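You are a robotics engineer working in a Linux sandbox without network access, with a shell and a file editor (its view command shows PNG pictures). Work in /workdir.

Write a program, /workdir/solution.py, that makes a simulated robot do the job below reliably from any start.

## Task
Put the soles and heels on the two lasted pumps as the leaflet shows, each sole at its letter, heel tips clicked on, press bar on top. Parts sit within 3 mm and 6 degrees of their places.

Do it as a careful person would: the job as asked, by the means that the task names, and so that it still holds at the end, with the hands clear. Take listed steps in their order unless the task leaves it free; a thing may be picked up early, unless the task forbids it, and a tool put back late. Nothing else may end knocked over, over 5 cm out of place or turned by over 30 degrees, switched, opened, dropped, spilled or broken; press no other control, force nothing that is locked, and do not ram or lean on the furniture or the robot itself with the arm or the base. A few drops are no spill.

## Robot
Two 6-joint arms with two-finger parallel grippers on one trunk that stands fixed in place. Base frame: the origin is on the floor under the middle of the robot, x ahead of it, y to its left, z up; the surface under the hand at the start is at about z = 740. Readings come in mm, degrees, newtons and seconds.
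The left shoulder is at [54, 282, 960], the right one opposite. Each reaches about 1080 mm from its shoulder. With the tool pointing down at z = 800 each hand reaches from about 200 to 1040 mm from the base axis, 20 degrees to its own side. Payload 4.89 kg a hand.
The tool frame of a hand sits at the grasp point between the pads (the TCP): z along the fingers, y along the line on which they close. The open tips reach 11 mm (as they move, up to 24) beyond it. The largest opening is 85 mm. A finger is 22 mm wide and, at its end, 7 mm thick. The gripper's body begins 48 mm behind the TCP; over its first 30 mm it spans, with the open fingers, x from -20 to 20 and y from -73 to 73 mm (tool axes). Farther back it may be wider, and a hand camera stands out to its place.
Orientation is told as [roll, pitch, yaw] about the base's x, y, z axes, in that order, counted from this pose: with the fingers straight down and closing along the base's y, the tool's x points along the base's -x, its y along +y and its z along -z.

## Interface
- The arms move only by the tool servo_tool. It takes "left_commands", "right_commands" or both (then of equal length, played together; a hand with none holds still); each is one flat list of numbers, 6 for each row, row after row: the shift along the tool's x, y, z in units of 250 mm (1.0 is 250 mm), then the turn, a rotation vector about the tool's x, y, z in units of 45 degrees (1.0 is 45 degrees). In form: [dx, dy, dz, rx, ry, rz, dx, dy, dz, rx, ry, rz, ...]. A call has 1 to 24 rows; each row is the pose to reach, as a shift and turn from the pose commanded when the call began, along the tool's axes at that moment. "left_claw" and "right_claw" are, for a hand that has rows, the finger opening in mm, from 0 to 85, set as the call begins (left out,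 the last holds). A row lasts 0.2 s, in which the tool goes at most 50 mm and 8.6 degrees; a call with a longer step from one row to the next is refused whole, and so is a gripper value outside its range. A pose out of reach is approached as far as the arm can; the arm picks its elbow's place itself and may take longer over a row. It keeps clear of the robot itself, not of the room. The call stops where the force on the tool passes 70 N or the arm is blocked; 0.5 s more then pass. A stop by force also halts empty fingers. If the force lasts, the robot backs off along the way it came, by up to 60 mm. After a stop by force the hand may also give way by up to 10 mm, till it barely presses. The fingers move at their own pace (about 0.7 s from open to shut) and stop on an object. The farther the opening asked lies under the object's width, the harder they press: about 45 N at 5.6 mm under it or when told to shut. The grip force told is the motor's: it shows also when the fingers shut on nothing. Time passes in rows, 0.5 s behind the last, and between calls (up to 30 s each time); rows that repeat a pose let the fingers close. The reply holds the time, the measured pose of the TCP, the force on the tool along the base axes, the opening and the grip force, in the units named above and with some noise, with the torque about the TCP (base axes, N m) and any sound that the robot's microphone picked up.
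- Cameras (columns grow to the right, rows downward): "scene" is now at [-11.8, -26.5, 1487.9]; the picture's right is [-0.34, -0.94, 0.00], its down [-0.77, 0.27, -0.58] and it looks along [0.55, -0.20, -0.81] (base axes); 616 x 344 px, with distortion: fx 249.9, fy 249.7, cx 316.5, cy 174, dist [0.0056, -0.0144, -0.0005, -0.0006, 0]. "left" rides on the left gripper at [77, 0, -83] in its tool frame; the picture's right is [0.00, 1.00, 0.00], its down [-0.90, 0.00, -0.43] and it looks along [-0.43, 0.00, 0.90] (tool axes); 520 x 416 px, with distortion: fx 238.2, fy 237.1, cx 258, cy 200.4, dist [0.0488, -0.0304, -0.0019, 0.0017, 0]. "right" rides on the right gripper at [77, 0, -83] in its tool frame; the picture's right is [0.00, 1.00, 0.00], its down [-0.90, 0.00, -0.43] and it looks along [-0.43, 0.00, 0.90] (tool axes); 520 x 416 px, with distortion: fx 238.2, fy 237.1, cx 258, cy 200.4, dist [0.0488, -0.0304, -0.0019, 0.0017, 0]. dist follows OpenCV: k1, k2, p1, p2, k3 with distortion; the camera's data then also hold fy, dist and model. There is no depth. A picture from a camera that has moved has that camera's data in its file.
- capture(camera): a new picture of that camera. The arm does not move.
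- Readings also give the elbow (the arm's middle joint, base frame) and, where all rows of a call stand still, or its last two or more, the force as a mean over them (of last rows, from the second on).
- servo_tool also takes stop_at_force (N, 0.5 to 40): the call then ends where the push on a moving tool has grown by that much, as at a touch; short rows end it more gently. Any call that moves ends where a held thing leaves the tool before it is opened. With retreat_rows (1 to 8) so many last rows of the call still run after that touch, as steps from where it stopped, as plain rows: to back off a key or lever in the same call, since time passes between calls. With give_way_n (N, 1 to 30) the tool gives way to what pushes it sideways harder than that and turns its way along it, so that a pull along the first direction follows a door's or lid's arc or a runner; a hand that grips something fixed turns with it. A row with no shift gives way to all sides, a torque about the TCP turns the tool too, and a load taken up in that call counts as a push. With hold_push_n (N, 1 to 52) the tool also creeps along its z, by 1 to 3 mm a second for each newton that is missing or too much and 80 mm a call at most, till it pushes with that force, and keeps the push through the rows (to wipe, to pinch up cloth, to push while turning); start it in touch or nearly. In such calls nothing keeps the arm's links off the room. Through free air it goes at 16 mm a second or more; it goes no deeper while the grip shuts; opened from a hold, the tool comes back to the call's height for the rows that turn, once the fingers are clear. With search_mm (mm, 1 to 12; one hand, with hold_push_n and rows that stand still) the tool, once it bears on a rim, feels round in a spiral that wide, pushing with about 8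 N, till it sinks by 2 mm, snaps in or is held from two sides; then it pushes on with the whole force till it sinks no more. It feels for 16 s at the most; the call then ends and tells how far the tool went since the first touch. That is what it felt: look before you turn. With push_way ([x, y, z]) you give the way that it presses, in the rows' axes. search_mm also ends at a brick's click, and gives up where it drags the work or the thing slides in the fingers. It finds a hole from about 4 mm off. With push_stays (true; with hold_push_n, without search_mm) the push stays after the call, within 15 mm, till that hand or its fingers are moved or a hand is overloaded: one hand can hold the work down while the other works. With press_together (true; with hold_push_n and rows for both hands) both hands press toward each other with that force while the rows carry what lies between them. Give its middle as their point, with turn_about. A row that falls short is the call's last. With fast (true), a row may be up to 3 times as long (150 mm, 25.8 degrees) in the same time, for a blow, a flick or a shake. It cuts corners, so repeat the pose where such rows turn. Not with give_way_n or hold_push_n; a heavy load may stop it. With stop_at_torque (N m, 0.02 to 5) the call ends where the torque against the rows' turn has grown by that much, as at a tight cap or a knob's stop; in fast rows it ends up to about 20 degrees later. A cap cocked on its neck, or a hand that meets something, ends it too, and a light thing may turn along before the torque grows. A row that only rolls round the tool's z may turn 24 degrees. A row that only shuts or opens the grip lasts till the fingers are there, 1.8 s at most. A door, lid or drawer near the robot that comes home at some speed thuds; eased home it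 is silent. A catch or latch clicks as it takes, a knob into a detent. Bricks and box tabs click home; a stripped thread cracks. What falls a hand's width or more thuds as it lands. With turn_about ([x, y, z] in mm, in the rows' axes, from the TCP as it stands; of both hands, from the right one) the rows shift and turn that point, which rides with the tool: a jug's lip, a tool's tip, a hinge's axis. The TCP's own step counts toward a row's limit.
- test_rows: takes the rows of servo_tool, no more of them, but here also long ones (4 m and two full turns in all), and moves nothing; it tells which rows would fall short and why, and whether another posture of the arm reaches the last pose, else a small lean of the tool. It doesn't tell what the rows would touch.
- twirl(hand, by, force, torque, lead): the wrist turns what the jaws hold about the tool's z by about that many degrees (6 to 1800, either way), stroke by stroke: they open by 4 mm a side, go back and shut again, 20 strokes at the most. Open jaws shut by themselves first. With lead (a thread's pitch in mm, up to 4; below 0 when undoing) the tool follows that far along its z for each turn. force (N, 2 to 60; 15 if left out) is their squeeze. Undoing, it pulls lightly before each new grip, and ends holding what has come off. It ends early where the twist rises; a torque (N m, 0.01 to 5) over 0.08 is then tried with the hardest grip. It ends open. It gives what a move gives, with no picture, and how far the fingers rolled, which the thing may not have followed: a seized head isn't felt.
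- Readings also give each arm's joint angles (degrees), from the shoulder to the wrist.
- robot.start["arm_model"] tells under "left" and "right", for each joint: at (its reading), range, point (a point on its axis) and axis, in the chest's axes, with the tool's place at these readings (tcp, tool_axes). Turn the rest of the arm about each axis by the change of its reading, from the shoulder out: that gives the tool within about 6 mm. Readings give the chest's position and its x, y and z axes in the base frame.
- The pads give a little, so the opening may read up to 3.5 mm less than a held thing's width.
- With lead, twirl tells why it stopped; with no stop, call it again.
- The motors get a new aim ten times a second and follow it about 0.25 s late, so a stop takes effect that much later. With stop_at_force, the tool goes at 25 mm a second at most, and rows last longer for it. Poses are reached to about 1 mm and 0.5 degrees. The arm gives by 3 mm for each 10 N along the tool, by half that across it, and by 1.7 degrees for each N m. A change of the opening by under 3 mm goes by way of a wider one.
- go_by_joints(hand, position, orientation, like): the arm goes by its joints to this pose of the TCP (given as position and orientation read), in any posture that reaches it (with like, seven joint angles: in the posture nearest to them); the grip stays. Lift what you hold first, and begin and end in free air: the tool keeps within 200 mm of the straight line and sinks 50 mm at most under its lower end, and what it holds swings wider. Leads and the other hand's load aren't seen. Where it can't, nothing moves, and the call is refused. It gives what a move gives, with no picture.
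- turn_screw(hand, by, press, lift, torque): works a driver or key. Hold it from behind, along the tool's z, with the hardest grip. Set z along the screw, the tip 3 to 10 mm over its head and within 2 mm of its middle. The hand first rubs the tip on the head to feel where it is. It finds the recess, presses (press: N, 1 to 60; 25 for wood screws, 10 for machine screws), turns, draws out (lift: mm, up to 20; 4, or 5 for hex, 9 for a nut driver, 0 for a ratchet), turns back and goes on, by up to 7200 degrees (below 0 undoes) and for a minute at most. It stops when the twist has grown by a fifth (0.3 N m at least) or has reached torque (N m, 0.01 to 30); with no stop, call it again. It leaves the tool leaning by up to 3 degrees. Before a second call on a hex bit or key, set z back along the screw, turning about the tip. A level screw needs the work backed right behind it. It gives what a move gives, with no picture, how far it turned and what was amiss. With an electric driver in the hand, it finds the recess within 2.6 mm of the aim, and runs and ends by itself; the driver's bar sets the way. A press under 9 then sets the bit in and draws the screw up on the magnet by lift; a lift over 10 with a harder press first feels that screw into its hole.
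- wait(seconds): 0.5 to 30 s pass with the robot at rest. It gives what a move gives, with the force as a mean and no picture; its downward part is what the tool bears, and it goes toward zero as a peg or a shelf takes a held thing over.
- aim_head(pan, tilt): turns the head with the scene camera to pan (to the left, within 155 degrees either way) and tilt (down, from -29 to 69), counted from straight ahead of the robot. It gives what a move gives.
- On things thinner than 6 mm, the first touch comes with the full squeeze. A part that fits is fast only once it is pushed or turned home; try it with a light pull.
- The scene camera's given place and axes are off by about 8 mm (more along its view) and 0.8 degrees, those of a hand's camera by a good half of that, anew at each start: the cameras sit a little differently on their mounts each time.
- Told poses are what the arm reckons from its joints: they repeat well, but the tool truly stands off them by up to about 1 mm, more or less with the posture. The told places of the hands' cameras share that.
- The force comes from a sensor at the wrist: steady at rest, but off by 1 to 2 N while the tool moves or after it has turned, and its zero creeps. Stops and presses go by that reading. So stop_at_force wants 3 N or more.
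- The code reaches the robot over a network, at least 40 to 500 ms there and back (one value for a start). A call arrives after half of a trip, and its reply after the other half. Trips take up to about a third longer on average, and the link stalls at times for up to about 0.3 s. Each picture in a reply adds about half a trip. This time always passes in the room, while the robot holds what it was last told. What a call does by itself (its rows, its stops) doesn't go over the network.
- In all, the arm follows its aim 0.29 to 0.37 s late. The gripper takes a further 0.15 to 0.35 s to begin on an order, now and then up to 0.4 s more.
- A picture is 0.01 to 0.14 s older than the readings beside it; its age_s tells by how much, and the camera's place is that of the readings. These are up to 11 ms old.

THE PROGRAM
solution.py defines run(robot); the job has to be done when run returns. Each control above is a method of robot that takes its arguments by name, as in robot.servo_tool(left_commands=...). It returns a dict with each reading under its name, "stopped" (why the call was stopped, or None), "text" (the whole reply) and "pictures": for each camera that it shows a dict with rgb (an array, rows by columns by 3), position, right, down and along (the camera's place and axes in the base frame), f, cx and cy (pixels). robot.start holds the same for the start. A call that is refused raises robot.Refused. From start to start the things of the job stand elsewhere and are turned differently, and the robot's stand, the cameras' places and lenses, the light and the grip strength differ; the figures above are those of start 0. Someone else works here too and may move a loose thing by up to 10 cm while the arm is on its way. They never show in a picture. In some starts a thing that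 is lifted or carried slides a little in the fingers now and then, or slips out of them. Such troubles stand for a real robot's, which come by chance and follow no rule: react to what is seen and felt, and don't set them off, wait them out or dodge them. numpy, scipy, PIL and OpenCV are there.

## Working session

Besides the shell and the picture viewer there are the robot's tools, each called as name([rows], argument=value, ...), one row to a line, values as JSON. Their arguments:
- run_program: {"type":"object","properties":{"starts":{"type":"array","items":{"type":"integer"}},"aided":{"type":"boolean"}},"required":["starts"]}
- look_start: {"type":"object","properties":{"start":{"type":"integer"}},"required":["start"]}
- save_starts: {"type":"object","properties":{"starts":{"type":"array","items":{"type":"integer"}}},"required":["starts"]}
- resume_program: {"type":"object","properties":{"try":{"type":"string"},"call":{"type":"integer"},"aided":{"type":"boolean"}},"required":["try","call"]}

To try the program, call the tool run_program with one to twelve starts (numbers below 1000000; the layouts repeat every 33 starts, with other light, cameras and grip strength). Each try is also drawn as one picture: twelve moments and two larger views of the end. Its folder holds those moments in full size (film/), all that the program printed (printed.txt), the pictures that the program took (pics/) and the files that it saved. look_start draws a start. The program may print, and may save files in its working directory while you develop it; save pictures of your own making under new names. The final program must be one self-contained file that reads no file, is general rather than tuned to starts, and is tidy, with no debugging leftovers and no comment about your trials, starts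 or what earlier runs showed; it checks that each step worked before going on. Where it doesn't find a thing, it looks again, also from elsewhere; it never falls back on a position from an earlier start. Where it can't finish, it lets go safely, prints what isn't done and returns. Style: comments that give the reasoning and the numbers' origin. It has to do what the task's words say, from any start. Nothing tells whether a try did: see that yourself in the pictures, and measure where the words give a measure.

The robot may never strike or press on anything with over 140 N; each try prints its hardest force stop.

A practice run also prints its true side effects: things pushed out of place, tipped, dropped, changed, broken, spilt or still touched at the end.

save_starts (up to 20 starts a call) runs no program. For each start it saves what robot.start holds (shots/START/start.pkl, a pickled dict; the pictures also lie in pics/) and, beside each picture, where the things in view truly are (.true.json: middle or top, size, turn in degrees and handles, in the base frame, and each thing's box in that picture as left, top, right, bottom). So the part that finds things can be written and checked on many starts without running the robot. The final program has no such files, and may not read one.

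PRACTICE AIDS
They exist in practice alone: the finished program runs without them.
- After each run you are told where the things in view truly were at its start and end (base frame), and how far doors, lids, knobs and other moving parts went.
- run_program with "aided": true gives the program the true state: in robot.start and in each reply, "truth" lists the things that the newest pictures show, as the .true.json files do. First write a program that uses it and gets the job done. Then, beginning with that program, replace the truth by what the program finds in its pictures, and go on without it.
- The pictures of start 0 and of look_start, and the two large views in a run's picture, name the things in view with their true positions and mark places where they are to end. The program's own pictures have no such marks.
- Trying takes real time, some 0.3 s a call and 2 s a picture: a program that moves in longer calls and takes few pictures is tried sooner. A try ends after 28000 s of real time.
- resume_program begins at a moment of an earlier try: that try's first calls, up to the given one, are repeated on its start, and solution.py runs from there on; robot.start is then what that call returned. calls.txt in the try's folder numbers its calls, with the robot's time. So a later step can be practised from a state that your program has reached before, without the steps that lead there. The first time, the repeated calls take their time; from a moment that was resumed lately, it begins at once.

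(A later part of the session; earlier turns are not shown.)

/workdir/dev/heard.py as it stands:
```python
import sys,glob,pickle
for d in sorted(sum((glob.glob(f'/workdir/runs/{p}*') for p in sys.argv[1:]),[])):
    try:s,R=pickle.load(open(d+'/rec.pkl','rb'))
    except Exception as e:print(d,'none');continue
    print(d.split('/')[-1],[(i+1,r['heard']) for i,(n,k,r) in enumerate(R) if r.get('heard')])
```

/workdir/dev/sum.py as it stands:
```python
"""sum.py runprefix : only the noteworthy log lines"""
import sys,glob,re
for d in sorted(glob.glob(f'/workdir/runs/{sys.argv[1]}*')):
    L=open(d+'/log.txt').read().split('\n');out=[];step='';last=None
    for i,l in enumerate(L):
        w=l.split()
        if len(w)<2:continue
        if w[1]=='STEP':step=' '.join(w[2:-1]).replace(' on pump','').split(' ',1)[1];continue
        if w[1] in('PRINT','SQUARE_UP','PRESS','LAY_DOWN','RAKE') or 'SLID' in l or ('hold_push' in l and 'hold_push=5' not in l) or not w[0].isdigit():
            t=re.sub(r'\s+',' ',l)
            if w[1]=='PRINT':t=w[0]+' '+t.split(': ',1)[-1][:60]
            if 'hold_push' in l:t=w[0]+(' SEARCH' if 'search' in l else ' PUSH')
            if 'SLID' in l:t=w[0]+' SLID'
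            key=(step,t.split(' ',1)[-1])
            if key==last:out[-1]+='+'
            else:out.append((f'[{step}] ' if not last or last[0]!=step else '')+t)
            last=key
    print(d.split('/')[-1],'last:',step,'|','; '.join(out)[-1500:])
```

run_program(starts=[340,341,342,343,344,346,349,350,351,353,362,365])

```text
start 340: the program ran to its end; ended at 1308 s after 727 calls; force stops 0; side effects: none; picture: runs/037_start340/film.png
truly, at the start (base frame, mm): steel shank middle [706.0, 115.0, 758.0], turned -74.0 degrees; cork filler middle [766.0, 95.0, 755.0], turned -88.0 degrees; left outsole middle [718.0, 16.0, 774.0], turned -88.0 degrees; grip pad middle [844.0, 99.0, 756.0], turned -88.0 degrees; heel block middle [543.0, 100.0, 752.0], turned -2.0 degrees; heel trim middle [670.0, 169.0, 756.0], turned -88.0 degrees; heel lift middle [353.0, 89.0, 746.0], turned 43.0 degrees; steel shank middle [612.0, -658.0, 752.0], turned 76.0 degrees; cork filler middle [697.0, -503.0, 755.0], turned -89.0 degrees; right outsole middle [645.0, -427.0, 774.0], turned -89.0 degrees; grip pad middle [775.0, -502.0, 756.0], turned -89.0 degrees; heel block middle [328.0, -362.0, 748.0], turned -82.0 degrees; heel trim middle [606.0, -583.0, 756.0], turned -89.0 degrees; heel lift middle [327.0, -473.0, 746.0], turned -61.0 degrees; press bar middle [462.0, -215.0, 758.0], turned -84.0 degrees; heel tip middle [838.0, 176.0, 758.0], turned -88.0 degrees
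truly, at the end (base frame, mm): left outsole middle [682.0, -157.0, 855.0], turned -90.0 degrees; grip pad middle [749.0, -157.0, 876.0], turned -89.0 degrees; heel block middle [586.0, -164.0, 846.0], turned -90.0 degrees; heel trim middle [587.0, -164.0, 856.0], turned -90.0 degrees; heel lift middle [586.0, -164.0, 864.0], turned -90.0 degrees; right outsole middle [682.0, -283.0, 855.0], turned -90.0 degrees; grip pad middle [751.0, -282.0, 876.0], turned -90.0 degrees; heel block middle [587.0, -276.0, 846.0], turned -90.0 degrees; heel trim middle [587.0, -276.0, 856.0], turned -89.0 degrees; heel lift middle [587.0, -276.0, 864.0], turned -90.0 degrees; press bar middle [750.0, -220.0, 897.0], turned 90.0 degrees; heel tip middle [587.0, -164.0, 874.0], turned -88.0 degrees; heel tip middle [587.0, -276.0, 874.0], turned -90.0 degrees; black polish tin middle [513.0, 385.0, 751.0], turned -90.0 degrees
All parts are on.

start 341: the program ran to its end; ended at 1447 s after 741 calls; force stops 0; side effects: none; picture: runs/037_start341/film.png
truly, at the start (base frame, mm): steel shank middle [698.0, 133.0, 758.0], turned -3.0 degrees; cork filler middle [693.0, 67.0, 755.0], turned -85.0 degrees; left outsole middle [642.0, -8.0, 774.0], turned -90.0 degrees; grip pad middle [771.0, 69.0, 756.0], turned -90.0 degrees; heel block middle [325.0, 88.0, 748.0], turned -85.0 degrees; heel trim middle [601.0, 147.0, 756.0], turned -90.0 degrees; heel lift middle [945.0, 74.0, 746.0], turned 60.0 degrees; steel shank middle [389.0, -416.0, 752.0], turned 10.0 degrees; cork filler middle [666.0, -533.0, 755.0], turned -93.0 degrees; right outsole middle [619.0, -453.0, 774.0], turned -93.0 degrees; grip pad middle [744.0, -537.0, 756.0], turned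 -93.0 degrees; heel block middle [443.0, -592.0, 753.0], turned 25.0 degrees; heel trim middle [569.0, -606.0, 756.0], turned -93.0 degrees; heel lift middle [881.0, -472.0, 746.0], turned 65.0 degrees; press bar middle [480.0, -227.0, 758.0], turned -95.0 degrees; heel tip middle [769.0, 147.0, 758.0], turned -90.0 degrees
truly, at the end (base frame, mm): left outsole middle [682.0, -157.0, 855.0], turned -90.0 degrees; grip pad middle [750.0, -158.0, 876.0], turned -92.0 degrees; heel block middle [587.0, -164.0, 846.0], turned -90.0 degrees; heel trim middle [587.0, -164.0, 856.0], turned -90.0 degrees; heel lift middle [587.0, -163.0, 864.0], turned -90.0 degrees; right outsole middle [682.0, -283.0, 855.0], turned -90.0 degrees; grip pad middle [751.0, -283.0, 876.0], turned -90.0 degrees; heel block middle [586.0, -276.0, 846.0], turned -90.0 degrees; heel trim middle [587.0, -276.0, 856.0], turned -90.0 degrees; heel lift middle [587.0, -276.0, 864.0], turned -90.0 degrees; press bar middle [750.0, -220.0, 897.0], turned -90.0 degrees; heel tip middle [587.0, -164.0, 874.0], turned -91.0 degrees; heel tip middle [587.0, -276.0, 874.0], turned -90.0 degrees; black polish tin middle [513.0, 385.0, 751.0], turned -90.0 degrees
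All parts are on.

start 342: the program ran to its end; ended at 1325 s after 691 calls; force stops 0; side effects: none; picture: runs/037_start342/film.png
truly, at the start (base frame, mm): steel shank middle [630.0, 116.0, 758.0], turned 44.0 degrees; cork filler middle [746.0, 56.0, 755.0], turned -92.0 degrees; left outsole middle [693.0, -20.0, 774.0], turned -92.0 degrees; grip pad middle [824.0, 53.0, 756.0], turned -92.0 degrees; heel block middle [388.0, -52.0, 748.0], turned 30.0 degrees; heel trim middle [657.0, 137.0, 756.0], turned -92.0 degrees; heel lift middle [331.0, 114.0, 746.0], turned -7.0 degrees; steel shank middle [741.0, -666.0, 747.0], turned -127.0 degrees; cork filler middle [693.0, -509.0, 755.0], turned -90.0 degrees; right outsole middle [628.0, -366.0, 756.0], turned -87.0 degrees; grip pad middle [771.0, -509.0, 756.0], turned -90.0 degrees; heel block middle [587.0, -511.0, 754.0], turned 9.0 degrees; heel trim middle [601.0, -587.0, 756.0], turned -90.0 degrees; heel lift middle [939.0, -556.0, 746.0], turned -121.0 degrees; press bar middle [408.0, -291.0, 758.0], turned 86.0 degrees; heel tip middle [824.0, 131.0, 758.0], turned -92.0 degrees
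truly, at the end (base frame, mm): left outsole middle [682.0, -157.0, 855.0], turned -90.0 degrees; grip pad middle [750.0, -158.0, 876.0], turned -89.0 degrees; heel block middle [587.0, -163.0, 846.0], turned -90.0 degrees; heel trim middle [587.0, -164.0, 856.0], turned -90.0 degrees; heel lift middle [587.0, -164.0, 864.0], turned -90.0 degrees; right outsole middle [682.0, -282.0, 855.0], turned -90.0 degrees; grip pad middle [750.0, -282.0, 876.0], turned -91.0 degrees; heel block middle [587.0, -276.0, 846.0], turned -90.0 degrees; heel trim middle [587.0, -276.0, 856.0], turned -91.0 degrees; heel lift middle [587.0, -276.0, 864.0], turned -89.0 degrees; press bar middle [750.0, -220.0, 897.0], turned 90.0 degrees; heel tip middle [587.0, -164.0, 874.0], turned -89.0 degrees; heel tip middle [587.0, -276.0, 874.0], turned -90.0 degrees; black polish tin middle [513.0, 385.0, 751.0], turned -90.0 degrees
All parts are on.

start 343: the program ran to its end; ended at 1694 s after 781 calls; force stops 0; side effects: none; picture: runs/037_start343/film.png
truly, at the start (base frame, mm): steel shank middle [723.0, 116.0, 758.0], turned -90.0 degrees; cork filler middle [746.0, 84.0, 755.0], turned -100.0 degrees; left outsole middle [683.0, 17.0, 774.0], turned -100.0 degrees; grip pad middle [823.0, 71.0, 756.0], turned -100.0 degrees; heel block middle [350.0, -40.0, 748.0], turned -23.0 degrees; heel trim middle [668.0, 176.0, 756.0], turned -100.0 degrees; heel lift middle [452.0, 101.0, 746.0], turned 152.0 degrees; steel shank middle [586.0, -525.0, 758.0], turned -29.0 degrees; cork filler middle [693.0, -509.0, 755.0], turned -90.0 degrees; right outsole middle [645.0, -358.0, 755.0], turned -97.0 degrees; grip pad middle [771.0, -509.0, 756.0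], turned -90.0 degrees; heel block middle [405.0, -606.0, 748.0], turned -10.0 degrees; heel trim middle [601.0, -587.0, 756.0], turned -90.0 degrees; heel lift middle [493.0, -556.0, 752.0], turned 72.0 degrees; press bar middle [439.0, -235.0, 758.0], turned -89.0 degrees; heel tip middle [833.0, 148.0, 758.0], turned -100.0 degrees
truly, at the end (base frame, mm): left outsole middle [682.0, -158.0, 855.0], turned -90.0 degrees; grip pad middle [751.0, -284.0, 876.0], turned -90.0 degrees; heel block middle [586.0, -164.0, 846.0], turned -90.0 degrees; heel trim middle [587.0, -164.0, 856.0], turned -89.0 degrees; heel lift middle [587.0, -164.0, 864.0], turned -91.0 degrees; right outsole middle [682.0, -283.0, 855.0], turned -90.0 degrees; grip pad middle [750.0, -159.0, 876.0], turned -91.0 degrees; heel block middle [587.0, -276.0, 846.0], turned -90.0 degrees; heel trim middle [587.0, -276.0, 856.0], turned -89.0 degrees; heel lift middle [587.0, -277.0, 864.0], turned -90.0 degrees; press bar middle [751.0, -220.0, 897.0], turned 90.0 degrees; heel tip middle [587.0, -164.0, 874.0], turned -91.0 degrees; heel tip middle [587.0, -276.0, 874.0], turned -90.0 degrees; black polish tin middle [513.0, 385.0, 751.0], turned -90.0 degrees
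All parts are on.

start 344: the program ran to its end; ended at 1203 s after 672 calls; force stops 0; side effects: none; picture: runs/037_start344/film.png
truly, at the start (base frame, mm): steel shank middle [436.0, 178.0, 750.0], turned -96.0 degrees; cork filler middle [660.0, 134.0, 755.0], turned -94.0 degrees; left outsole middle [493.0, 32.0, 751.0], turned 69.0 degrees; grip pad middle [738.0, 128.0, 756.0], turned -94.0 degrees; heel block middle [472.0, 233.0, 754.0], turned -72.0 degrees; heel trim middle [573.0, 218.0, 756.0], turned -94.0 degrees; heel lift middle [895.0, 148.0, 746.0], turned -95.0 degrees; steel shank middle [541.0, -511.0, 758.0], turned 77.0 degrees; cork filler middle [744.0, -445.0, 755.0], turned -90.0 degrees; right outsole middle [693.0, -368.0, 774.0], turned -90.0 degrees; grip pad middle [822.0, -446.0, 756.0], turned -90.0 degrees; heel block middle [670.0, -618.0, 748.0], turned 0.0 degrees; heel trim middle [651.0, -523.0, 756.0], turned -90.0 degrees; heel lift middle [462.0, -362.0, 746.0], turned -119.0 degrees; press bar middle [398.0, -210.0, 758.0], turned -144.0 degrees; heel tip middle [741.0, 206.0, 758.0], turned -94.0 degrees
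truly, at the end (base frame, mm): left outsole middle [682.0, -106.0, 855.0], turned -90.0 degrees; grip pad middle [750.0, -107.0, 876.0], turned -92.0 degrees; heel block middle [587.0, -114.0, 846.0], turned -90.0 degrees; heel trim middle [587.0, -114.0, 856.0], turned -90.0 degrees; heel lift middle [587.0, -114.0, 864.0], turned -90.0 degrees; right outsole middle [682.0, -234.0, 855.0], turned -90.0 degrees; grip pad middle [750.0, -233.0, 876.0], turned -91.0 degrees; heel block middle [586.0, -226.0, 846.0], turned -90.0 degrees; heel trim middle [587.0, -226.0, 856.0], turned -90.0 degrees; heel lift middle [587.0, -226.0, 864.0], turned -90.0 degrees; press bar middle [750.0, -171.0, 897.0], turned -90.0 degrees; heel tip middle [587.0, -114.0, 874.0], turned -91.0 degrees; heel tip middle [587.0, -226.0, 874.0], turned -90.0 degrees; black polish tin middle [513.0, 435.0, 751.0], turned -90.0 degrees
All parts are on.

start 346: the program ran to its end; ended at 1152 s after 682 calls; force stops 0; side effects: none; picture: runs/037_start346/film.png
truly, at the start (base frame, mm): steel shank middle [699.0, 26.0, 758.0], turned -105.0 degrees; cork filler middle [744.0, -26.0, 755.0], turned -103.0 degrees; left outsole middle [741.0, -168.0, 755.0], turned -71.0 degrees; grip pad middle [820.0, -44.0, 756.0], turned -103.0 degrees; heel block middle [460.0, 74.0, 748.0], turned -126.0 degrees; heel trim middle [672.0, 71.0, 756.0], turned -103.0 degrees; heel lift middle [434.0, -64.0, 746.0], turned -14.0 degrees; steel shank middle [514.0, -624.0, 753.0], turned -118.0 degrees; cork filler middle [760.0, -625.0, 755.0], turned -98.0 degrees; right outsole middle [720.0, -541.0, 774.0], turned -98.0 degrees; grip pad middle [838.0, -635.0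, 756.0], turned -98.0 degrees; heel block middle [354.0, -725.0, 748.0], turned 163.0 degrees; heel trim middle [658.0, -689.0, 756.0], turned -98.0 degrees; heel lift middle [760.0, -731.0, 752.0], turned 176.0 degrees; press bar middle [413.0, -328.0, 758.0], turned 74.0 degrees; heel tip middle [836.0, 33.0, 758.0], turned -103.0 degrees
truly, at the end (base frame, mm): left outsole middle [682.0, -257.0, 855.0], turned -90.0 degrees; grip pad middle [750.0, -257.0, 876.0], turned -89.0 degrees; heel block middle [586.0, -264.0, 846.0], turned -89.0 degrees; heel trim middle [587.0, -264.0, 856.0], turned -90.0 degrees; heel lift middle [586.0, -264.0, 864.0], turned -90.0 degrees; right outsole middle [682.0, -382.0, 855.0], turned -90.0 degrees; grip pad middle [750.0, -382.0, 876.0], turned -90.0 degrees; heel block middle [586.0, -376.0, 846.0], turned -90.0 degrees; heel trim middle [587.0, -376.0, 856.0], turned -90.0 degrees; heel lift middle [587.0, -376.0, 864.0], turned -89.0 degrees; press bar middle [751.0, -320.0, 897.0], turned 90.0 degrees; heel tip middle [587.0, -264.0, 874.0], turned -89.0 degrees; heel tip middle [587.0, -376.0, 874.0], turned -90.0 degrees
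All parts are on.

start 349: the program ran to its end; ended at 1226 s after 682 calls; force stops 0; side effects: none; picture: runs/037_start349/film.png
truly, at the start (base frame, mm): steel shank middle [677.0, 147.0, 770.0], turned -9.0 degrees; cork filler middle [764.0, 62.0, 755.0], turned -100.0 degrees; left outsole middle [701.0, -5.0, 774.0], turned -100.0 degrees; grip pad middle [841.0, 48.0, 756.0], turned -100.0 degrees; heel block middle [771.0, 136.0, 754.0], turned -80.0 degrees; heel trim middle [687.0, 155.0, 756.0], turned -100.0 degrees; heel lift middle [413.0, 55.0, 746.0], turned 15.0 degrees; steel shank middle [530.0, -598.0, 758.0], turned 10.0 degrees; cork filler middle [683.0, -496.0, 755.0], turned -91.0 degrees; right outsole middle [633.0, -419.0, 774.0], turned -91.0 degrees; grip pad middle [761.0, -497.0, 756.0], turned -91.0 degrees; heel block middle [389.0, -338.0, 748.0], turned -150.0 degrees; heel trim middle [590.0, -573.0, 756.0], turned -91.0 degrees; heel lift middle [672.0, -670.0, 746.0], turned 100.0 degrees; press bar middle [376.0, -184.0, 758.0], turned -38.0 degrees; heel tip middle [853.0, 125.0, 758.0], turned -100.0 degrees
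truly, at the end (base frame, mm): left outsole middle [682.0, -157.0, 855.0], turned -90.0 degrees; grip pad middle [750.0, -157.0, 876.0], turned -90.0 degrees; heel block middle [586.0, -164.0, 846.0], turned -90.0 degrees; heel trim middle [587.0, -276.0, 856.0], turned -90.0 degrees; heel lift middle [587.0, -163.0, 864.0], turned -90.0 degrees; right outsole middle [682.0, -283.0, 855.0], turned -90.0 degrees; grip pad middle [751.0, -282.0, 876.0], turned -90.0 degrees; heel block middle [586.0, -276.0, 846.0], turned -90.0 degrees; heel trim middle [587.0, -164.0, 856.0], turned -90.0 degrees; heel lift middle [587.0, -277.0, 864.0], turned -90.0 degrees; press bar middle [751.0, -221.0, 897.0], turned 90.0 degrees; heel tip middle [587.0, -164.0, 874.0], turned -90.0 degrees; heel tip middle [587.0, -276.0, 874.0], turned -90.0 degrees; black polish tin middle [513.0, 385.0, 751.0], turned -90.0 degrees
All parts are on.

start 350: the program ran to its end; ended at 1228 s after 681 calls; force stops 0; side effects: none; picture: runs/037_start350/film.png
truly, at the start (base frame, mm): steel shank middle [484.0, 25.0, 752.0], turned -95.0 degrees; cork filler middle [694.0, -132.0, 755.0], turned -90.0 degrees; left outsole middle [602.0, -166.0, 767.0], turned -86.0 degrees; grip pad middle [772.0, -132.0, 756.0], turned -90.0 degrees; heel block middle [390.0, -235.0, 748.0], turned -55.0 degrees; heel trim middle [602.0, -54.0, 756.0], turned -90.0 degrees; heel lift middle [486.0, -30.0, 752.0], turned -174.0 degrees; steel shank middle [663.0, -702.0, 772.0], turned -90.0 degrees; cork filler middle [788.0, -701.0, 755.0], turned -90.0 degrees; right outsole middle [593.0, -610.0, 750.0], turned -93.0 degrees; grip pad middle [866.0, -700.0,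 756.0], turned -90.0 degrees; heel block middle [602.0, -835.0, 752.0], turned 86.0 degrees; heel trim middle [696.0, -779.0, 756.0], turned -90.0 degrees; heel lift middle [801.0, -854.0, 746.0], turned -176.0 degrees; press bar middle [368.0, -418.0, 758.0], turned 138.0 degrees; heel tip middle [770.0, -54.0, 758.0], turned -90.0 degrees
truly, at the end (base frame, mm): steel shank middle [637.0, -363.0, 850.0], turned -89.0 degrees; left outsole middle [682.0, -357.0, 855.0], turned -90.0 degrees; grip pad middle [751.0, -357.0, 876.0], turned -90.0 degrees; heel block middle [586.0, -364.0, 846.0], turned -90.0 degrees; heel trim middle [587.0, -364.0, 856.0], turned -89.0 degrees; heel lift middle [587.0, -364.0, 864.0], turned -90.0 degrees; right outsole middle [682.0, -482.0, 855.0], turned -90.0 degrees; grip pad middle [750.0, -481.0, 876.0], turned -90.0 degrees; heel block middle [587.0, -476.0, 846.0], turned -90.0 degrees; heel trim middle [586.0, -476.0, 856.0], turned -90.0 degrees; heel lift middle [587.0, -475.0, 864.0], turned -91.0 degrees; press bar middle [751.0, -420.0, 897.0], turned -90.0 degrees; heel tip middle [587.0, -364.0, 874.0], turned -89.0 degrees; heel tip middle [587.0, -476.0, 874.0], turned -91.0 degrees
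All parts are on.

start 351: the program ran to its end; ended at 1297 s after 716 calls; force stops 0; side effects: none; picture: runs/037_start351/film.png
truly, at the start (base frame, mm): steel shank middle [551.0, -279.0, 762.0], turned 158.0 degrees; cork filler middle [693.0, 69.0, 755.0], turned -90.0 degrees; left outsole middle [642.0, -8.0, 774.0], turned -90.0 degrees; grip pad middle [771.0, 69.0, 756.0], turned -90.0 degrees; heel block middle [368.0, 3.0, 748.0], turned -11.0 degrees; heel trim middle [601.0, 147.0, 756.0], turned -90.0 degrees; heel lift middle [622.0, 229.0, 746.0], turned -145.0 degrees; steel shank middle [490.0, -679.0, 752.0], turned 96.0 degrees; cork filler middle [788.0, -513.0, 755.0], turned -88.0 degrees; right outsole middle [395.0, -176.0, 748.0], turned -11.0 degrees; grip pad middle [866.0, -510.0, 756.0], turned -88.0 degrees; heel block middle [455.0, -470.0, 748.0], turned -89.0 degrees; heel trim middle [699.0, -594.0, 756.0], turned -88.0 degrees; heel lift middle [633.0, -478.0, 752.0], turned 122.0 degrees; press bar middle [481.0, -220.0, 758.0], turned -90.0 degrees; heel tip middle [769.0, 147.0, 758.0], turned -90.0 degrees
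truly, at the end (base frame, mm): left outsole middle [682.0, -157.0, 855.0], turned -90.0 degrees; grip pad middle [751.0, -158.0, 876.0], turned -90.0 degrees; heel block middle [586.0, -164.0, 846.0], turned -90.0 degrees; heel trim middle [587.0, -164.0, 856.0], turned -90.0 degrees; heel lift middle [587.0, -164.0, 864.0], turned -90.0 degrees; right outsole middle [682.0, -283.0, 855.0], turned -90.0 degrees; grip pad middle [750.0, -282.0, 876.0], turned -92.0 degrees; heel block middle [587.0, -276.0, 846.0], turned -90.0 degrees; heel trim middle [587.0, -275.0, 856.0], turned -91.0 degrees; heel lift middle [587.0, -276.0, 864.0], turned -91.0 degrees; press bar middle [750.0, -220.0, 897.0], turned 90.0 degrees; heel tip middle [587.0, -164.0, 874.0], turned -91.0 degrees; heel tip middle [587.0, -276.0, 874.0], turned -90.0 degrees; black polish tin middle [513.0, 385.0, 751.0], turned -90.0 degrees
All parts are on.

start 353: the program ran to its end; ended at 1794 s after 822 calls; force stops 0; side effects: none; picture: runs/037_start353/film.png
truly, at the start (base frame, mm): steel shank middle [459.0, 222.0, 752.0], turned -171.0 degrees; cork filler middle [693.0, 119.0, 755.0], turned -90.0 degrees; left outsole middle [610.0, 86.0, 773.0], turned -52.0 degrees; grip pad middle [771.0, 119.0, 756.0], turned -90.0 degrees; heel block middle [375.0, 40.0, 748.0], turned -108.0 degrees; heel trim middle [601.0, 197.0, 756.0], turned -90.0 degrees; heel lift middle [601.0, 284.0, 746.0], turned 27.0 degrees; steel shank middle [749.0, -311.0, 752.0], turned -87.0 degrees; cork filler middle [684.0, -448.0, 755.0], turned -89.0 degrees; right outsole middle [420.0, -358.0, 753.0], turned 89.0 degrees; grip pad middle [762.0, -447.0, 756.0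], turned -89.0 degrees; heel block middle [517.0, -577.0, 753.0], turned 134.0 degrees; heel trim middle [592.0, -527.0, 756.0], turned -89.0 degrees; heel lift middle [624.0, -608.0, 746.0], turned 52.0 degrees; press bar middle [354.0, -145.0, 758.0], turned 45.0 degrees; heel tip middle [769.0, 197.0, 758.0], turned -90.0 degrees
truly, at the end (base frame, mm): left outsole middle [682.0, -107.0, 855.0], turned -90.0 degrees; grip pad middle [750.0, -107.0, 876.0], turned -90.0 degrees; heel block middle [587.0, -114.0, 846.0], turned -90.0 degrees; heel trim middle [587.0, -114.0, 856.0], turned -90.0 degrees; heel lift middle [587.0, -114.0, 864.0], turned -90.0 degrees; right outsole middle [682.0, -232.0, 855.0], turned -90.0 degrees; grip pad middle [751.0, -232.0, 876.0], turned -90.0 degrees; heel block middle [586.0, -226.0, 846.0], turned -90.0 degrees; heel trim middle [587.0, -225.0, 856.0], turned -90.0 degrees; heel lift middle [586.0, -225.0, 864.0], turned -90.0 degrees; press bar middle [751.0, -170.0, 897.0], turned -90.0 degrees; heel tip middle [587.0, -114.0, 874.0], turned -89.0 degrees; heel tip middle [587.0, -226.0, 874.0], turned -90.0 degrees; black polish tin middle [513.0, 435.0, 751.0], turned -90.0 degrees
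All parts are on.

start 362: the program ran to its end; ended at 1561 s after 792 calls; force stops 0; side effects: none; picture: runs/037_start362/film.png
truly, at the start (base frame, mm): steel shank middle [763.0, -74.0, 747.0], turned -90.0 degrees; cork filler middle [686.0, 69.0, 755.0], turned -89.0 degrees; left outsole middle [565.0, -117.0, 757.0], turned -31.0 degrees; grip pad middle [764.0, 70.0, 756.0], turned -89.0 degrees; heel block middle [402.0, 46.0, 748.0], turned 133.0 degrees; heel trim middle [592.0, 144.0, 756.0], turned -89.0 degrees; heel lift middle [908.0, 212.0, 746.0], turned 66.0 degrees; steel shank middle [720.0, -582.0, 758.0], turned -9.0 degrees; cork filler middle [717.0, -536.0, 751.0], turned 103.0 degrees; right outsole middle [664.0, -423.0, 774.0], turned -90.0 degrees; grip pad middle [794.0, -499.0, 756.0], turned -90.0 degrees; heel block middle [497.0, -413.0, 753.0], turned -179.0 degrees; heel trim middle [624.0, -578.0, 756.0], turned -90.0 degrees; heel lift middle [876.0, -637.0, 746.0], turned 166.0 degrees; press bar middle [377.0, -278.0, 758.0], turned -77.0 degrees; heel tip middle [760.0, 148.0, 758.0], turned -89.0 degrees
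truly, at the end (base frame, mm): left outsole middle [682.0, -157.0, 855.0], turned -90.0 degrees; grip pad middle [751.0, -158.0, 876.0], turned -90.0 degrees; heel block middle [586.0, -163.0, 846.0], turned -90.0 degrees; heel trim middle [586.0, -164.0, 856.0], turned -90.0 degrees; heel lift middle [587.0, -165.0, 864.0], turned -90.0 degrees; right outsole middle [682.0, -283.0, 855.0], turned -90.0 degrees; grip pad middle [750.0, -283.0, 876.0], turned -90.0 degrees; heel block middle [586.0, -275.0, 846.0], turned -90.0 degrees; heel trim middle [587.0, -276.0, 856.0], turned -90.0 degrees; heel lift middle [587.0, -276.0, 864.0], turned -89.0 degrees; press bar middle [750.0, -220.0, 897.0], turned 90.0 degrees; heel tip middle [587.0, -164.0, 874.0], turned -91.0 degrees; heel tip middle [587.0, -276.0, 874.0], turned -90.0 degrees; black polish tin middle [513.0, 385.0, 751.0], turned -90.0 degrees
All parts are on.

start 365: the program ran to its end; ended at 1241 s after 686 calls; force stops 0; side effects: none; picture: runs/037_start365/film.png
truly, at the start (base frame, mm): steel shank middle [587.0, -268.0, 752.0], turned -85.0 degrees; cork filler middle [798.0, -80.0, 755.0], turned -89.0 degrees; left outsole middle [589.0, -100.0, 750.0], turned -94.0 degrees; grip pad middle [876.0, -78.0, 756.0], turned -89.0 degrees; heel block middle [778.0, 21.0, 754.0], turned -14.0 degrees; heel trim middle [704.0, -4.0, 756.0], turned -89.0 degrees; heel lift middle [479.0, 25.0, 746.0], turned 45.0 degrees; steel shank middle [509.0, -453.0, 752.0], turned -3.0 degrees; cork filler middle [672.0, -701.0, 755.0], turned -89.0 degrees; right outsole middle [523.0, -691.0, 771.0], turned -98.0 degrees; grip pad middle [750.0, -699.0, 756.0],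 turned -89.0 degrees; heel block middle [443.0, -800.0, 752.0], turned 75.0 degrees; heel trim middle [580.0, -780.0, 756.0], turned -89.0 degrees; heel lift middle [852.0, -693.0, 746.0], turned 154.0 degrees; press bar middle [426.0, -385.0, 758.0], turned 101.0 degrees; heel tip middle [872.0, 0.0, 758.0], turned -89.0 degrees
truly, at the end (base frame, mm): steel shank middle [637.0, -363.0, 850.0], turned -90.0 degrees; left outsole middle [682.0, -357.0, 855.0], turned -90.0 degrees; grip pad middle [751.0, -357.0, 876.0], turned -91.0 degrees; heel block middle [586.0, -364.0, 846.0], turned -90.0 degrees; heel trim middle [586.0, -364.0, 856.0], turned -91.0 degrees; heel lift middle [587.0, -364.0, 864.0], turned -90.0 degrees; steel shank middle [637.0, -475.0, 850.0], turned -90.0 degrees; right outsole middle [682.0, -483.0, 855.0], turned -90.0 degrees; grip pad middle [751.0, -482.0, 876.0], turned -90.0 degrees; heel block middle [587.0, -476.0, 846.0], turned -91.0 degrees; heel trim middle [587.0, -475.0, 856.0], turned -90.0 degrees; heel lift middle [586.0, -476.0, 864.0], turned -90.0 degrees; press bar middle [751.0, -420.0, 897.0], turned 90.0 degrees; heel tip middle [587.0, -364.0, 874.0], turned -92.0 degrees; heel tip middle [587.0, -476.0, 874.0], turned -89.0 degrees
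All parts are on.
```

```bash
cd /workdir; python dev/sum.py 037; python dev/heard.py 037 | cut -c1-200; grep -h "FACE\|VERDICT" runs/037_*/log.txt | cut -c1-160
```

```text
037_start340 last: bar | [shank R] 112 the fingers did not close on the steel shank as they should; 126 LAY_DOWN+; [outsole R] 305 the right outsole slipped out; [tip L] 614 PRESS; 619 PUSH; [tip R] 646 PRESS; 651 PUSH; [bar] 670 SLID; 675 SEARCH; 679 SLID; 684 SEARCH; 689 the press bar is not to be made out in the fingers; 689 LAY_DOWN; 723 723 PRINT All parts are on.
037_start341 last: bar | [pad L] 303 SQUARE_UP; [lift R] 557 LAY_DOWN; 578 SLID; 594 PRESS; 599 PUSH; [tip L] 628 PRESS; 633 PUSH; [tip R] 660 PRESS; 665 PUSH; [bar] 679 the press bar slipped out+; 738 738 PRINT All parts are on.
037_start342 last: bar | [shank R] 103 LAY_DOWN; [filler R] 211 SLID; 235 SQUARE_UP; [tip L] 621 PRESS; 626 PUSH; [tip R] 653 PRESS; 658 PUSH; [bar] 688 688 PRINT All parts are on.
037_start343 last: bar | [outsole R] 253 SLID; 256 the right outsole is not to be made out in the fingers; 256 LAY_DOWN; [pad L] 312 the right hand did not get there: stopped in row 8 (right ha; 322 the right hand did not get there: it fell short; [pad R] 399 LAY_DOWN; [block R] 512 PRESS; 517 PUSH; [tip L] 647 the heel tip slipped out; 683 PRESS; 688 PUSH; [tip R] 715 PRESS; 720 PUSH; [bar] 734 the right hand did not get there: stopped in row 14 (right h; 778 778 PRINT All parts are on.
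037_start344 last: bar | [shank L] 64 LAY_DOWN+; [shank R] 140 the right hand did not get there: stopped in row 10 (right h; [filler L] 205 SLID; [pad L] 339 SLID; [lift L] 530 SLID; [tip L] 602 PRESS; 607 PUSH; [tip R] 634 PRESS; 639 PUSH; [bar] 669 669 PRINT All parts are on.
037_start346 last: bar | [filler L] 170 SQUARE_UP; [outsole L] 275 LAY_DOWN; [block R] 455 SLID; [tip L] 609 PRESS; 614 PUSH; [tip R] 641 PRESS; 646 PUSH; [bar] 662 SLID; 678 678 PRINT All parts are on.
037_start349 last: bar | [filler L] 147 SLID; [filler R] 187 SLID; 211 SQUARE_UP; [trim R] 499 the heel trim is not where it was seen; [tip L] 611 PRESS; 616 PUSH; [tip R] 643 PRESS; 648 PUSH; [bar] 678 678 PRINT All parts are on.
037_start350 last: bar | [filler R] 186 LAY_DOWN; [pad R] 361 SQUARE_UP; [tip L] 612 PRESS; 617 PUSH; [tip R] 644 PRESS; 649 PUSH; [bar] 679 679 PRINT All parts are on.
037_start351 last: bar | [shank L] 67 SLID; [shank R] 108 the fingers did not close on the steel shank as they should; 120 LAY_DOWN++++; [trim R] 543 SLID; [tip L] 643 PRESS; 648 PUSH; [tip R] 675 PRESS; 680 PUSH; [bar] 712 712 PRINT All parts are on.
037_start353 last: bar | [shank L] 67 the right hand did not get there: it fell short; [shank R] 145 LAY_DOWN; [filler R] 243 the cork filler is not where it was seen; 291 LAY_DOWN; [outsole L] 357 SLID; [outsole R] 384 LAY_DOWN; 385 the right hand did not get there: stopped in row 4 (right ha; 409 SLID; [pad L] 461 SQUARE_UP; [tip L] 749 PRESS; 754 PUSH; [tip R] 770 SLID; 783 PRESS; 788 PUSH; [bar] 819 819 PRINT All parts are on.
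037_start362 last: bar | [shank L] 66 LAY_DOWN; [shank R] 125 LAY_DOWN; [filler L] 186 SLID; 210 SQUARE_UP; [filler R] 296 the fingers met something over the cork filler; 324 LAY_DOWN; [tip L] 719 PRESS; 724 PUSH; [tip R] 740 SLID; 753 PRESS; 758 PUSH; [bar] 789 789 PRINT All parts are on.
037_start365 last: bar | [filler L] 148 SLID; 172 SQUARE_UP; [outsole R] 308 SLID; 309 the right outsole has slid too far in the fingers; 309 LAY_DOWN; [pad R] 394 SLID; [tip L] 617 PRESS; 622 PUSH; [tip R] 649 PRESS; 654 PUSH; [bar] 684 684 PRINT All parts are on.
037_start340 [(305, 'thud'), (606, 'snap'), (639, 'snap')]
037_start341 [(620, 'snap'), (653, 'snap')]
037_start342 [(613, 'snap'), (646, 'snap')]
037_start343 [(312, 'thud'), (675, 'snap'), (708, 'snap')]
037_start344 [(594, 'snap'), (627, 'snap')]
037_start346 [(602, 'snap'), (634, 'snap')]
037_start349 [(604, 'snap'), (636, 'snap')]
037_start350 [(605, 'snap'), (637, 'snap')]
037_start351 [(635, 'snap'), (668, 'snap')]
037_start353 [(742, 'snap'), (776, 'snap')]
037_start362 [(71, 'thud'), (711, 'snap'), (746, 'snap'), (747, 'pop'), (758, 'snap')]
037_start365 [(610, 'snap'), (642, 'snap')]
392  VERDICT None grip pad 0.92(783 4 748)h21 t0
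423  FACE grip pad now 0.75 ref 0.47 direct 0.68 right H120 
423  VERDICT False grip pad 0.91(461 -20 742)h40 t0
284  FACE cork filler now 0.92 ref 0.98 direct 0.10 right H126 
284  VERDICT True cork filler 0.98(419 -140 742)h101 t0
316  FACE cork filler now 0.93 ref 0.98 direct 0.11 right H126 
316  VERDICT True cork filler 0.97(419 -140 742)h101 t0
348  FACE cork filler now 0.93 ref 0.98 direct 0.97 right H110 
348  VERDICT False cork filler 0.95(342 135 742)h-100 t0
```

```bash
cd /workdir; grep -h "did not get there" runs/037_*/log.txt | cut -c1-260; echo; cat dev/lg.sh; bash dev/lg.sh 037_start351 95 175 | cut -c1-230
```

```text
312 PRINT grip pad on pump L: the right hand did not get there: stopped in row 8 (right hand): the held thing left the tool; the commanded pose is now the measured one
322 PRINT grip pad on pump L: the right hand did not get there: it fell short
734 PRINT press bar: the right hand did not get there: stopped in row 14 (right hand): the held thing left the tool; the commanded pose is now the measured one
140 PRINT steel shank on pump R: the right hand did not get there: stopped in row 10 (right hand): the held thing left the tool; the commanded pose is now the measured one
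67 PRINT steel shank on pump L: the right hand did not get there: it fell short
385 PRINT right outsole on pump R: the right hand did not get there: stopped in row 4 (right hand): the held thing left the tool; the commanded pose is now the measured one

#!/bin/bash
# lg.sh run from to : log lines by call number
awk -v a=$2 -v b=$3 '$1>=a && $1<=b' /workdir/runs/$1/log.txt | sed 's/stopped in row \([0-9]*\) ([a-z]* hand): the force on the tool changed*/r\1/; s/  */ /g' | cut -c1-${4:-170}
99 close r steel shank 0.99(489 -679 751)h-174 t21 
99 pick r c10.5 tip(1.5 1.2 -0.8) z(0.50 0.48 -0.72) x(-0.9 0.3 -0.4) w13/23 drop None out(0 0 8)
100 play r 1 claw 23 off(0.0 -0.2 0.0) F(3.3 -1.3 2.5) w 22.4 
104 play r 10 stop_at_f=6 off(0.3 -0.0 -0.3) F(-0.1 -0.1 0.1) w 22.4 
105 play r 5 stop_at_f=6 off(-0.5 -0.4 -0.0) F(0.2 0.3 -0.1) w 22.4 
106 play r 1 claw 3 off(0.0 0.1 0.0) F(0.1 0.1 0.1) w 2.7 
107 play r 1 claw 23 off(0.0 0.0 -0.1) F(0.1 0.2 -0.2) w 22.8 
108 PRINT steel shank on pump R: the fingers did not close on the steel shank as they should
113 close r steel shank 0.91(491 -694 747)h170 t92 
113 pick r c27.7 tip(23.6 -4.1 2.3) z(-0.19 0.82 0.54) x(-1.0 -0.1 -0.1) w2/12 drop None out(19 8 8)
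114 play r 1 claw 12 off(0.0 -0.1 0.0) F(-0.2 0.2 0.0) w 12.2 
117 play r 10 stop_at_f=6 off(-0.1 1.1 -0.1) F(0.2 0.5 0.2) w 12.2 
118 play r 6 stop_at_f=6 off(0.2 -0.4 -0.0) F(-0.7 -0.3 0.7) w 12.2 
119 play r 1 claw 0 off(-0.1 0.0 0.0) F(-0.2 0.1 1.7) w 2.3 
120 LAY_DOWN
120 spot (346.5 -399.9 747.0)(-89.0 15.7 -15.7) tilt 90
123 play r 6 stop_at_f=5 off(-0.2 0.1 0.2) F(-0.2 -0.2 0.2) w 2.3 part(-0.1 -6.1 -0.1)(-0.2 -0.1 -0.3)
124 play r 5 stop_at_f=5 off(-0.1 0.2 0.2) F(-0.4 0.3 -0.5) w 2.3 part(-0.2 -0.4 0.3)(0.4 -0.1 0.3)
125 play r 1 claw 10 off(-0.1 0.0 0.0) F(-0.1 0.1 0.1) w 9.9 part(-0.3 -0.4 0.3)(0.4 -0.1 0.3)
131 close r steel shank 0.96(402 -396 747)h-23 t87 
131 pick r c4.1 tip(74.6 5.5 16.0) z(0.00 1.00 -0.00) x(-0.9 0.0 -0.4) w2/18 drop None out(0 0 8)
132 play r 1 claw 18 off(0.0 -0.1 0.1) F(2.4 0.4 2.9) w 18.2 
135 play r 10 stop_at_f=6 off(-0.3 0.8 0.2) F(0.2 -0.1 1.1) w 18.2 
136 play r 6 stop_at_f=6 off(0.4 -0.7 -0.1) F(0.2 0.2 -0.1) w 18.2 
137 play r 1 claw 0 off(0.0 -0.1 0.0) F(0.1 0.2 -0.5) w 1.9 
138 LAY_DOWN
138 spot (412.8 72.2 770.0)(-37.0 -45.5 157.0) tilt 41
141 play r 6 stop_at_f=5 off(-0.5 -0.2 -0.2) F(0.1 -0.2 0.1) w 1.9 part(-1.6 -2.9 4.9)(-0.1 0.1 -0.1)
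142 play r 4 stop_at_f=5 off(-0.1 -0.3 0.0) F(-0.4 0.1 -0.5) w 1.9 part(-0.0 0.3 0.4)(0.3 0.1 0.0)
143 play r 1 claw 10 off(0.1 0.0 0.0) F(-0.3 0.3 -0.5) w 9.9 part(-0.1 0.2 0.3)(0.3 0.1 0.0)
149 close r steel shank 0.94(360 61 746)h159 t93 
149 pick r c4.1 tip(49.7 5.5 5.3) z(0.00 1.00 -0.00) x(-0.9 0.0 -0.3) w2/18 drop None out(0 0 8)
150 play r 1 claw 18 off(0.0 -0.3 -0.1) F(-0.9 0.8 -0.2) w 17.9 
153 play r 10 stop_at_f=6 off(0.4 -0.7 -0.7) F(0.6 0.2 0.9) w 17.9 
154 play r 5 stop_at_f=6 off(0.1 0.3 0.9) F(0.3 -0.4 0.1) w 17.9 
155 play r 1 claw 0 off(-0.1 -0.1 0.5) F(0.4 -0.5 1.4) w 2.7 
156 LAY_DOWN
156 spot (412.8 72.2 770.0)(-37.0 -45.5 157.0) tilt 41
158 play r 7 stop_at_f=5 off(0.6 -0.5 0.1) F(0.2 0.7 -0.5) w 2.7 part(-2.7 -2.8 4.4)(0.0 -0.2 -0.2)
159 play r 5 stop_at_f=5 off(-0.3 0.0 -0.5) F(-0.1 0.1 -0.2) w 2.7 part(0.6 0.5 -0.4)(0.0 -0.2 -0.2)
160 play r 1 claw 11 off(-0.1 0.2 0.3) F(-0.3 -0.6 -0.4) w 10.6 part(0.5 -0.1 0.1)(0.1 0.3 0.1)
166 close r steel shank 0.92(358 63 747)h149 t93 
166 pick r c3.1 tip(-8.0 5.5 1.0) z(0.00 1.00 -0.00) x(-1.0 0.0 0.0) w2/18 drop None out(0 0 8)
167 play r 1 claw 18 off(0.0 0.0 0.0) F(-1.3 0.8 0.1) w 17.9 
170 play r 10 stop_at_f=6 off(-0.2 0.1 -0.3) F(0.3 0.0 0.8) w 17.9 
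171 play r 5 stop_at_f=6 off(-0.1 0.3 0.5) F(0.1 -0.1 -0.3) w 17.9 
172 play r 1 claw 0 off(0.0 0.0 0.2) F(0.2 0.1 -0.1) w 1.9 
173 LAY_DOWN
173 spot (413.0 107.4 766.5)(30.6 36.0 -169.3) tilt 31
175 play r 7 stop_at_f=5 off(0.4 0.1 -0.1) F(0.2 -0.2 0.0) w 1.9 part(-2.4 -2.3 4.9)(0.1 -0.2 -0.1)
```

```bash
cd /workdir; bash dev/lg.sh 037_start340 100 165 | cut -c1-230; echo ....;  bash dev/lg.sh 037_start340 655 725 | cut -c1-230
```

```text
103 close r steel shank 0.90(611 -658 754)h166 t21 
103 pick r c7.3 tip(-8.0 2.8 -5.4) z(0.00 0.41 -0.91) x(-1.0 0.0 0.0) w14/30 drop None out(0 0 8)
104 play r 1 claw 30 off(0.0 0.0 -0.1) F(2.3 3.0 -1.8) w 29.2 
108 play r 10 stop_at_f=6 off(-0.1 0.4 0.8) F(0.5 0.1 0.1) w 29.2 
109 play r 6 stop_at_f=6 off(-0.3 -0.4 -0.5) F(-0.2 -0.3 -0.2) w 29.2 
110 play r 1 claw 4 off(0.0 0.0 -0.1) F(-0.6 0.0 -0.4) w 2.2 
111 play r 1 claw 30 off(0.1 -0.1 -0.1) F(-0.3 -0.1 0.1) w 29.9 
112 PRINT steel shank on pump R: the fingers did not close on the steel shank as they should
118 close r steel shank 0.93(608 -673 748)h161 t95 
118 pick r c24.7 tip(18.4 -5.7 1.0) z(-0.51 0.79 0.33) x(-0.9 -0.5 -0.2) w2/18 drop None out(0 0 8)
119 play r 1 claw 18 off(0.1 0.0 -0.1) F(4.6 8.1 -4.0) w 18.4 
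123 play r 10 stop_at_f=6 off(0.3 -0.6 -0.1) F(0.2 -0.3 0.2) w 18.4 
124 play r 5 stop_at_f=6 off(-0.3 0.6 0.2) F(0.1 -0.1 -0.1) w 18.4 
125 play r 1 claw 0 off(-0.1 0.1 -0.1) F(-0.2 -0.2 0.1) w 2.2 
126 LAY_DOWN
126 spot (406.9 -53.7 747.0)(-37.9 104.1 -104.1) tilt 90
128 play r 7 stop_at_f=5 off(0.2 -0.5 0.6) F(0.3 -0.7 -0.5) w 2.2 part(0.3 -6.5 0.6)(0.0 0.1 -0.1)
129 play r 5 stop_at_f=5 off(-0.5 -0.1 0.7) F(-0.5 0.7 3.1) w 2.2 part(0.5 -0.6 -0.1)(0.1 0.1 -0.1)
130 play r 1 claw 10 off(-0.2 0.1 -1.0) F(-0.2 0.2 0.4) w 10.1 part(0.6 0.4 -0.4)(0.1 0.1 -0.1)
136 close r steel shank 0.95(385 -102 748)h-135 t90 
136 pick r c3.0 tip(-8.0 5.5 1.0) z(0.00 1.00 -0.00) x(-1.0 0.0 0.0) w2/18 drop None out(0 0 8)
137 play r 1 claw 18 off(0.0 -0.1 0.0) F(0.5 0.4 0.0) w 18.0 
140 play r 10 stop_at_f=6 off(0.6 0.2 0.2) F(0.4 0.1 -0.3) w 18.0 
141 play r 6 stop_at_f=6 off(-0.4 -0.0 -0.0) F(0.1 0.3 -0.2) w 18.0 
142 play r 1 claw 0 off(0.0 0.0 0.0) F(0.1 0.0 -0.3) w 2.2 
143 LAY_DOWN
143 spot (405.3 -28.4 766.5)(-35.6 -20.2 139.9) tilt 31
146 play r 6 stop_at_f=5 off(0.0 -0.4 0.3) F(-0.1 0.0 -0.1) w 2.2 part(-2.4 -2.1 5.5)(0.2 -0.0 -0.2)
147 play r 5 stop_at_f=5 off(-0.1 -0.2 0.4) F(0.3 -0.1 -0.5) w 2.2 part(-0.2 0.0 0.4)(0.1 -0.0 -0.2)
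148 play r 1 claw 10 off(-0.1 0.1 0.0) F(0.2 -0.1 -0.1) w 10.1 part(-0.2 0.1 0.4)(-0.1 -0.2 0.2)
154 close r steel shank 0.85(359 -4 753)h141 t21 
154 pick r c4.3 tip(10.0 0.0 -3.5) z(0.00 0.00 -1.00) x(-1.0 0.0 0.0) w14/30 drop 7.0 out(0 0 8)
155 play r 1 claw 30 off(0.1 0.1 0.0) F(0.6 0.5 -0.4) w 30.2 
158 play r 10 stop_at_f=6 off(0.1 0.3 -0.5) F(0.1 -0.1 0.4) w 30.2 
159 play r 5 stop_at_f=6 off(-0.1 0.2 -0.0) F(0.1 0.2 0.0) w 30.2 
160 play r 1 claw 4 off(0.1 0.1 -0.1) F(-0.1 -0.1 -0.4) w 14.0 
164 sight 0.94/7 (-0.3 0.1 -1.1)(-0.2 0.0 -0.1) 
....
657 close r press bar 0.93(462 -215 745)h-84 t1 
657 pick r c0.0 tip(0.0 0.0 1.5) z(0.00 0.00 -1.00) x(-1.0 0.0 0.0) w24/40 drop 0.0 out(0 0 8)
658 play r 1 claw 40 off(0.0 0.1 -0.1) F(1.2 1.7 -0.6) w 40.3 
661 play r 10 stop_at_f=6 off(-0.3 0.0 0.2) F(0.3 0.0 -0.3) w 40.3 
662 play r 6 stop_at_f=6 off(-0.3 0.0 -0.2) F(-0.2 0.0 0.3) w 40.3 
663 play r 1 claw 14 off(0.3 0.0 0.5) F(1.2 0.7 2.1) w 24.1 
668 sight 0.72/7 (0.2 0.2 0.7)(-0.5 -2.0 -0.1) 
670 sight 0.75/7 (-0.2 -0.0 -2.3)(0.5 0.3 -0.0) SLID 
672 sight 0.74/7 (-0.1 -0.0 -0.5)(-0.1 0.0 0.0) 
674 play r 10 stop_at_f=6 off(0.4 -0.2 2.4) F(-0.2 0.6 0.7) w 24.1 part(-0.6 -0.5 20.4)(-0.2 0.7 0.1)
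675 play r 4 hold_push=7 search_mm=3 STOP stopped in row 4 (right hand): it sank and bears again, or i off(0.0 0.6 -12.6) F(0.5 0.1 -2.0) w 24.1 part(-0.2 -0.4 7.8)(0.1 1
676 play r 8 stop_at_f=6 STOP r4 off(0.1 0.0 10.8) F(0.0 -0.4 -1.8) w 24.1 part(-0.2 -0.5 7.8)(0.1 1.2 0.0)
679 sight 0.60/7 (-0.2 -0.1 0.1)(-0.8 6.7 0.1) SLID 
681 sight 0.63/7 (0.0 0.0 0.4)(-0.2 -0.1 0.0) 
683 play r 11 stop_at_f=6 off(0.3 0.1 2.0) F(-0.7 0.9 0.1) w 24.1 part(-0.6 -0.3 20.0)(-0.2 1.4 0.2)
684 play r 4 hold_push=7 search_mm=3 STOP stopped in row 4 (right hand): it sank and bears again, or i off(0.4 0.1 -11.9) F(-0.1 0.0 -1.3) w 24.1 part(-0.4 -0.7 8.1)(-0.1
685 play r 8 stop_at_f=6 STOP r4 off(0.0 0.2 11.1) F(0.0 0.0 -2.1) w 24.1 part(-0.3 -0.7 8.1)(-0.1 1.3 0.1)
689 PRINT press bar: the press bar is not to be made out in the fingers
689 LAY_DOWN
689 spot (440.0 -220.0 740.0)(0.0 0.0 80.0) tilt 0
691 play r 7 stop_at_f=5 off(0.7 0.5 0.5) F(-0.2 -0.2 -5.0) w 24.1 part(0.6 -0.6 6.5)(0.0 -0.1 0.1)
692 play r 5 stop_at_f=5 off(-0.4 -0.4 -0.5) F(-0.1 -0.3 -4.7) w 24.1 part(-0.5 0.3 -0.5)(0.0 0.0 -0.4)
693 play r 1 claw 32 off(0.2 0.1 0.1) F(0.1 -0.3 -0.1) w 32.8 part(-0.4 0.1 -0.4)(0.0 0.0 -0.4)
699 close r press bar 0.89(430 -276 745)h80 t1 
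699 pick r c0.0 tip(0.0 0.0 1.5) z(0.00 0.00 -1.00) x(-1.0 0.0 0.0) w24/40 drop 0.0 out(0 0 8)
700 play r 1 claw 40 off(0.0 0.1 0.1) F(-0.7 -1.7 0.8) w 40.3 
703 play r 10 stop_at_f=6 off(0.4 0.1 -0.2) F(0.0 -0.3 0.0) w 40.3 
704 play r 5 stop_at_f=6 off(-0.6 0.2 -0.3) F(-0.1 -0.1 -0.2) w 40.3 
705 play r 1 claw 14 off(-0.2 0.0 0.1) F(-0.1 -0.3 0.7) w 24.1 
709 sight 0.87/7 (-0.1 -0.1 0.0)(-1.8 0.5 -0.1) 
711 sight 0.88/7 (-0.0 0.0 -0.1)(-0.0 0.2 0.0) 
713 play r 11 stop_at_f=6 off(-0.3 -0.6 -0.4) F(0.3 -0.1 -4.8) w 24.1 part(-0.5 0.4 17.6)(0.1 -0.3 -0.2)
714 sight 0.90/7 (-0.0 -0.0 -0.1)(-0.0 -0.0 0.0) 
715 play r 6 stop_at_f=8 off(0.5 -0.2 0.4) F(0.0 -0.2 -4.5) w 24.1 part(-0.7 -0.1 3.4)(0.1 -0.3 -0.1)
716 play r 6 stop_at_f=5 STOP r6 off(-0.8 0.6 3.3) F(0.1 0.4 -2.1) w 24.1 part(-0.3 0.6 0.3)(0.1 0.0 -0.2)
717 play r 1 claw 32 off(-0.1 -0.2 0.0) F(0.2 -0.1 0.0) w 32.8 part(-0.2 0.7 0.3)(-0.1 -0.5 -0.1)
723 inspect (-0.5 0.8 0.7)(-0.0 -0.1 -0.0) 0.76 
723 PRINT All parts are on.
```

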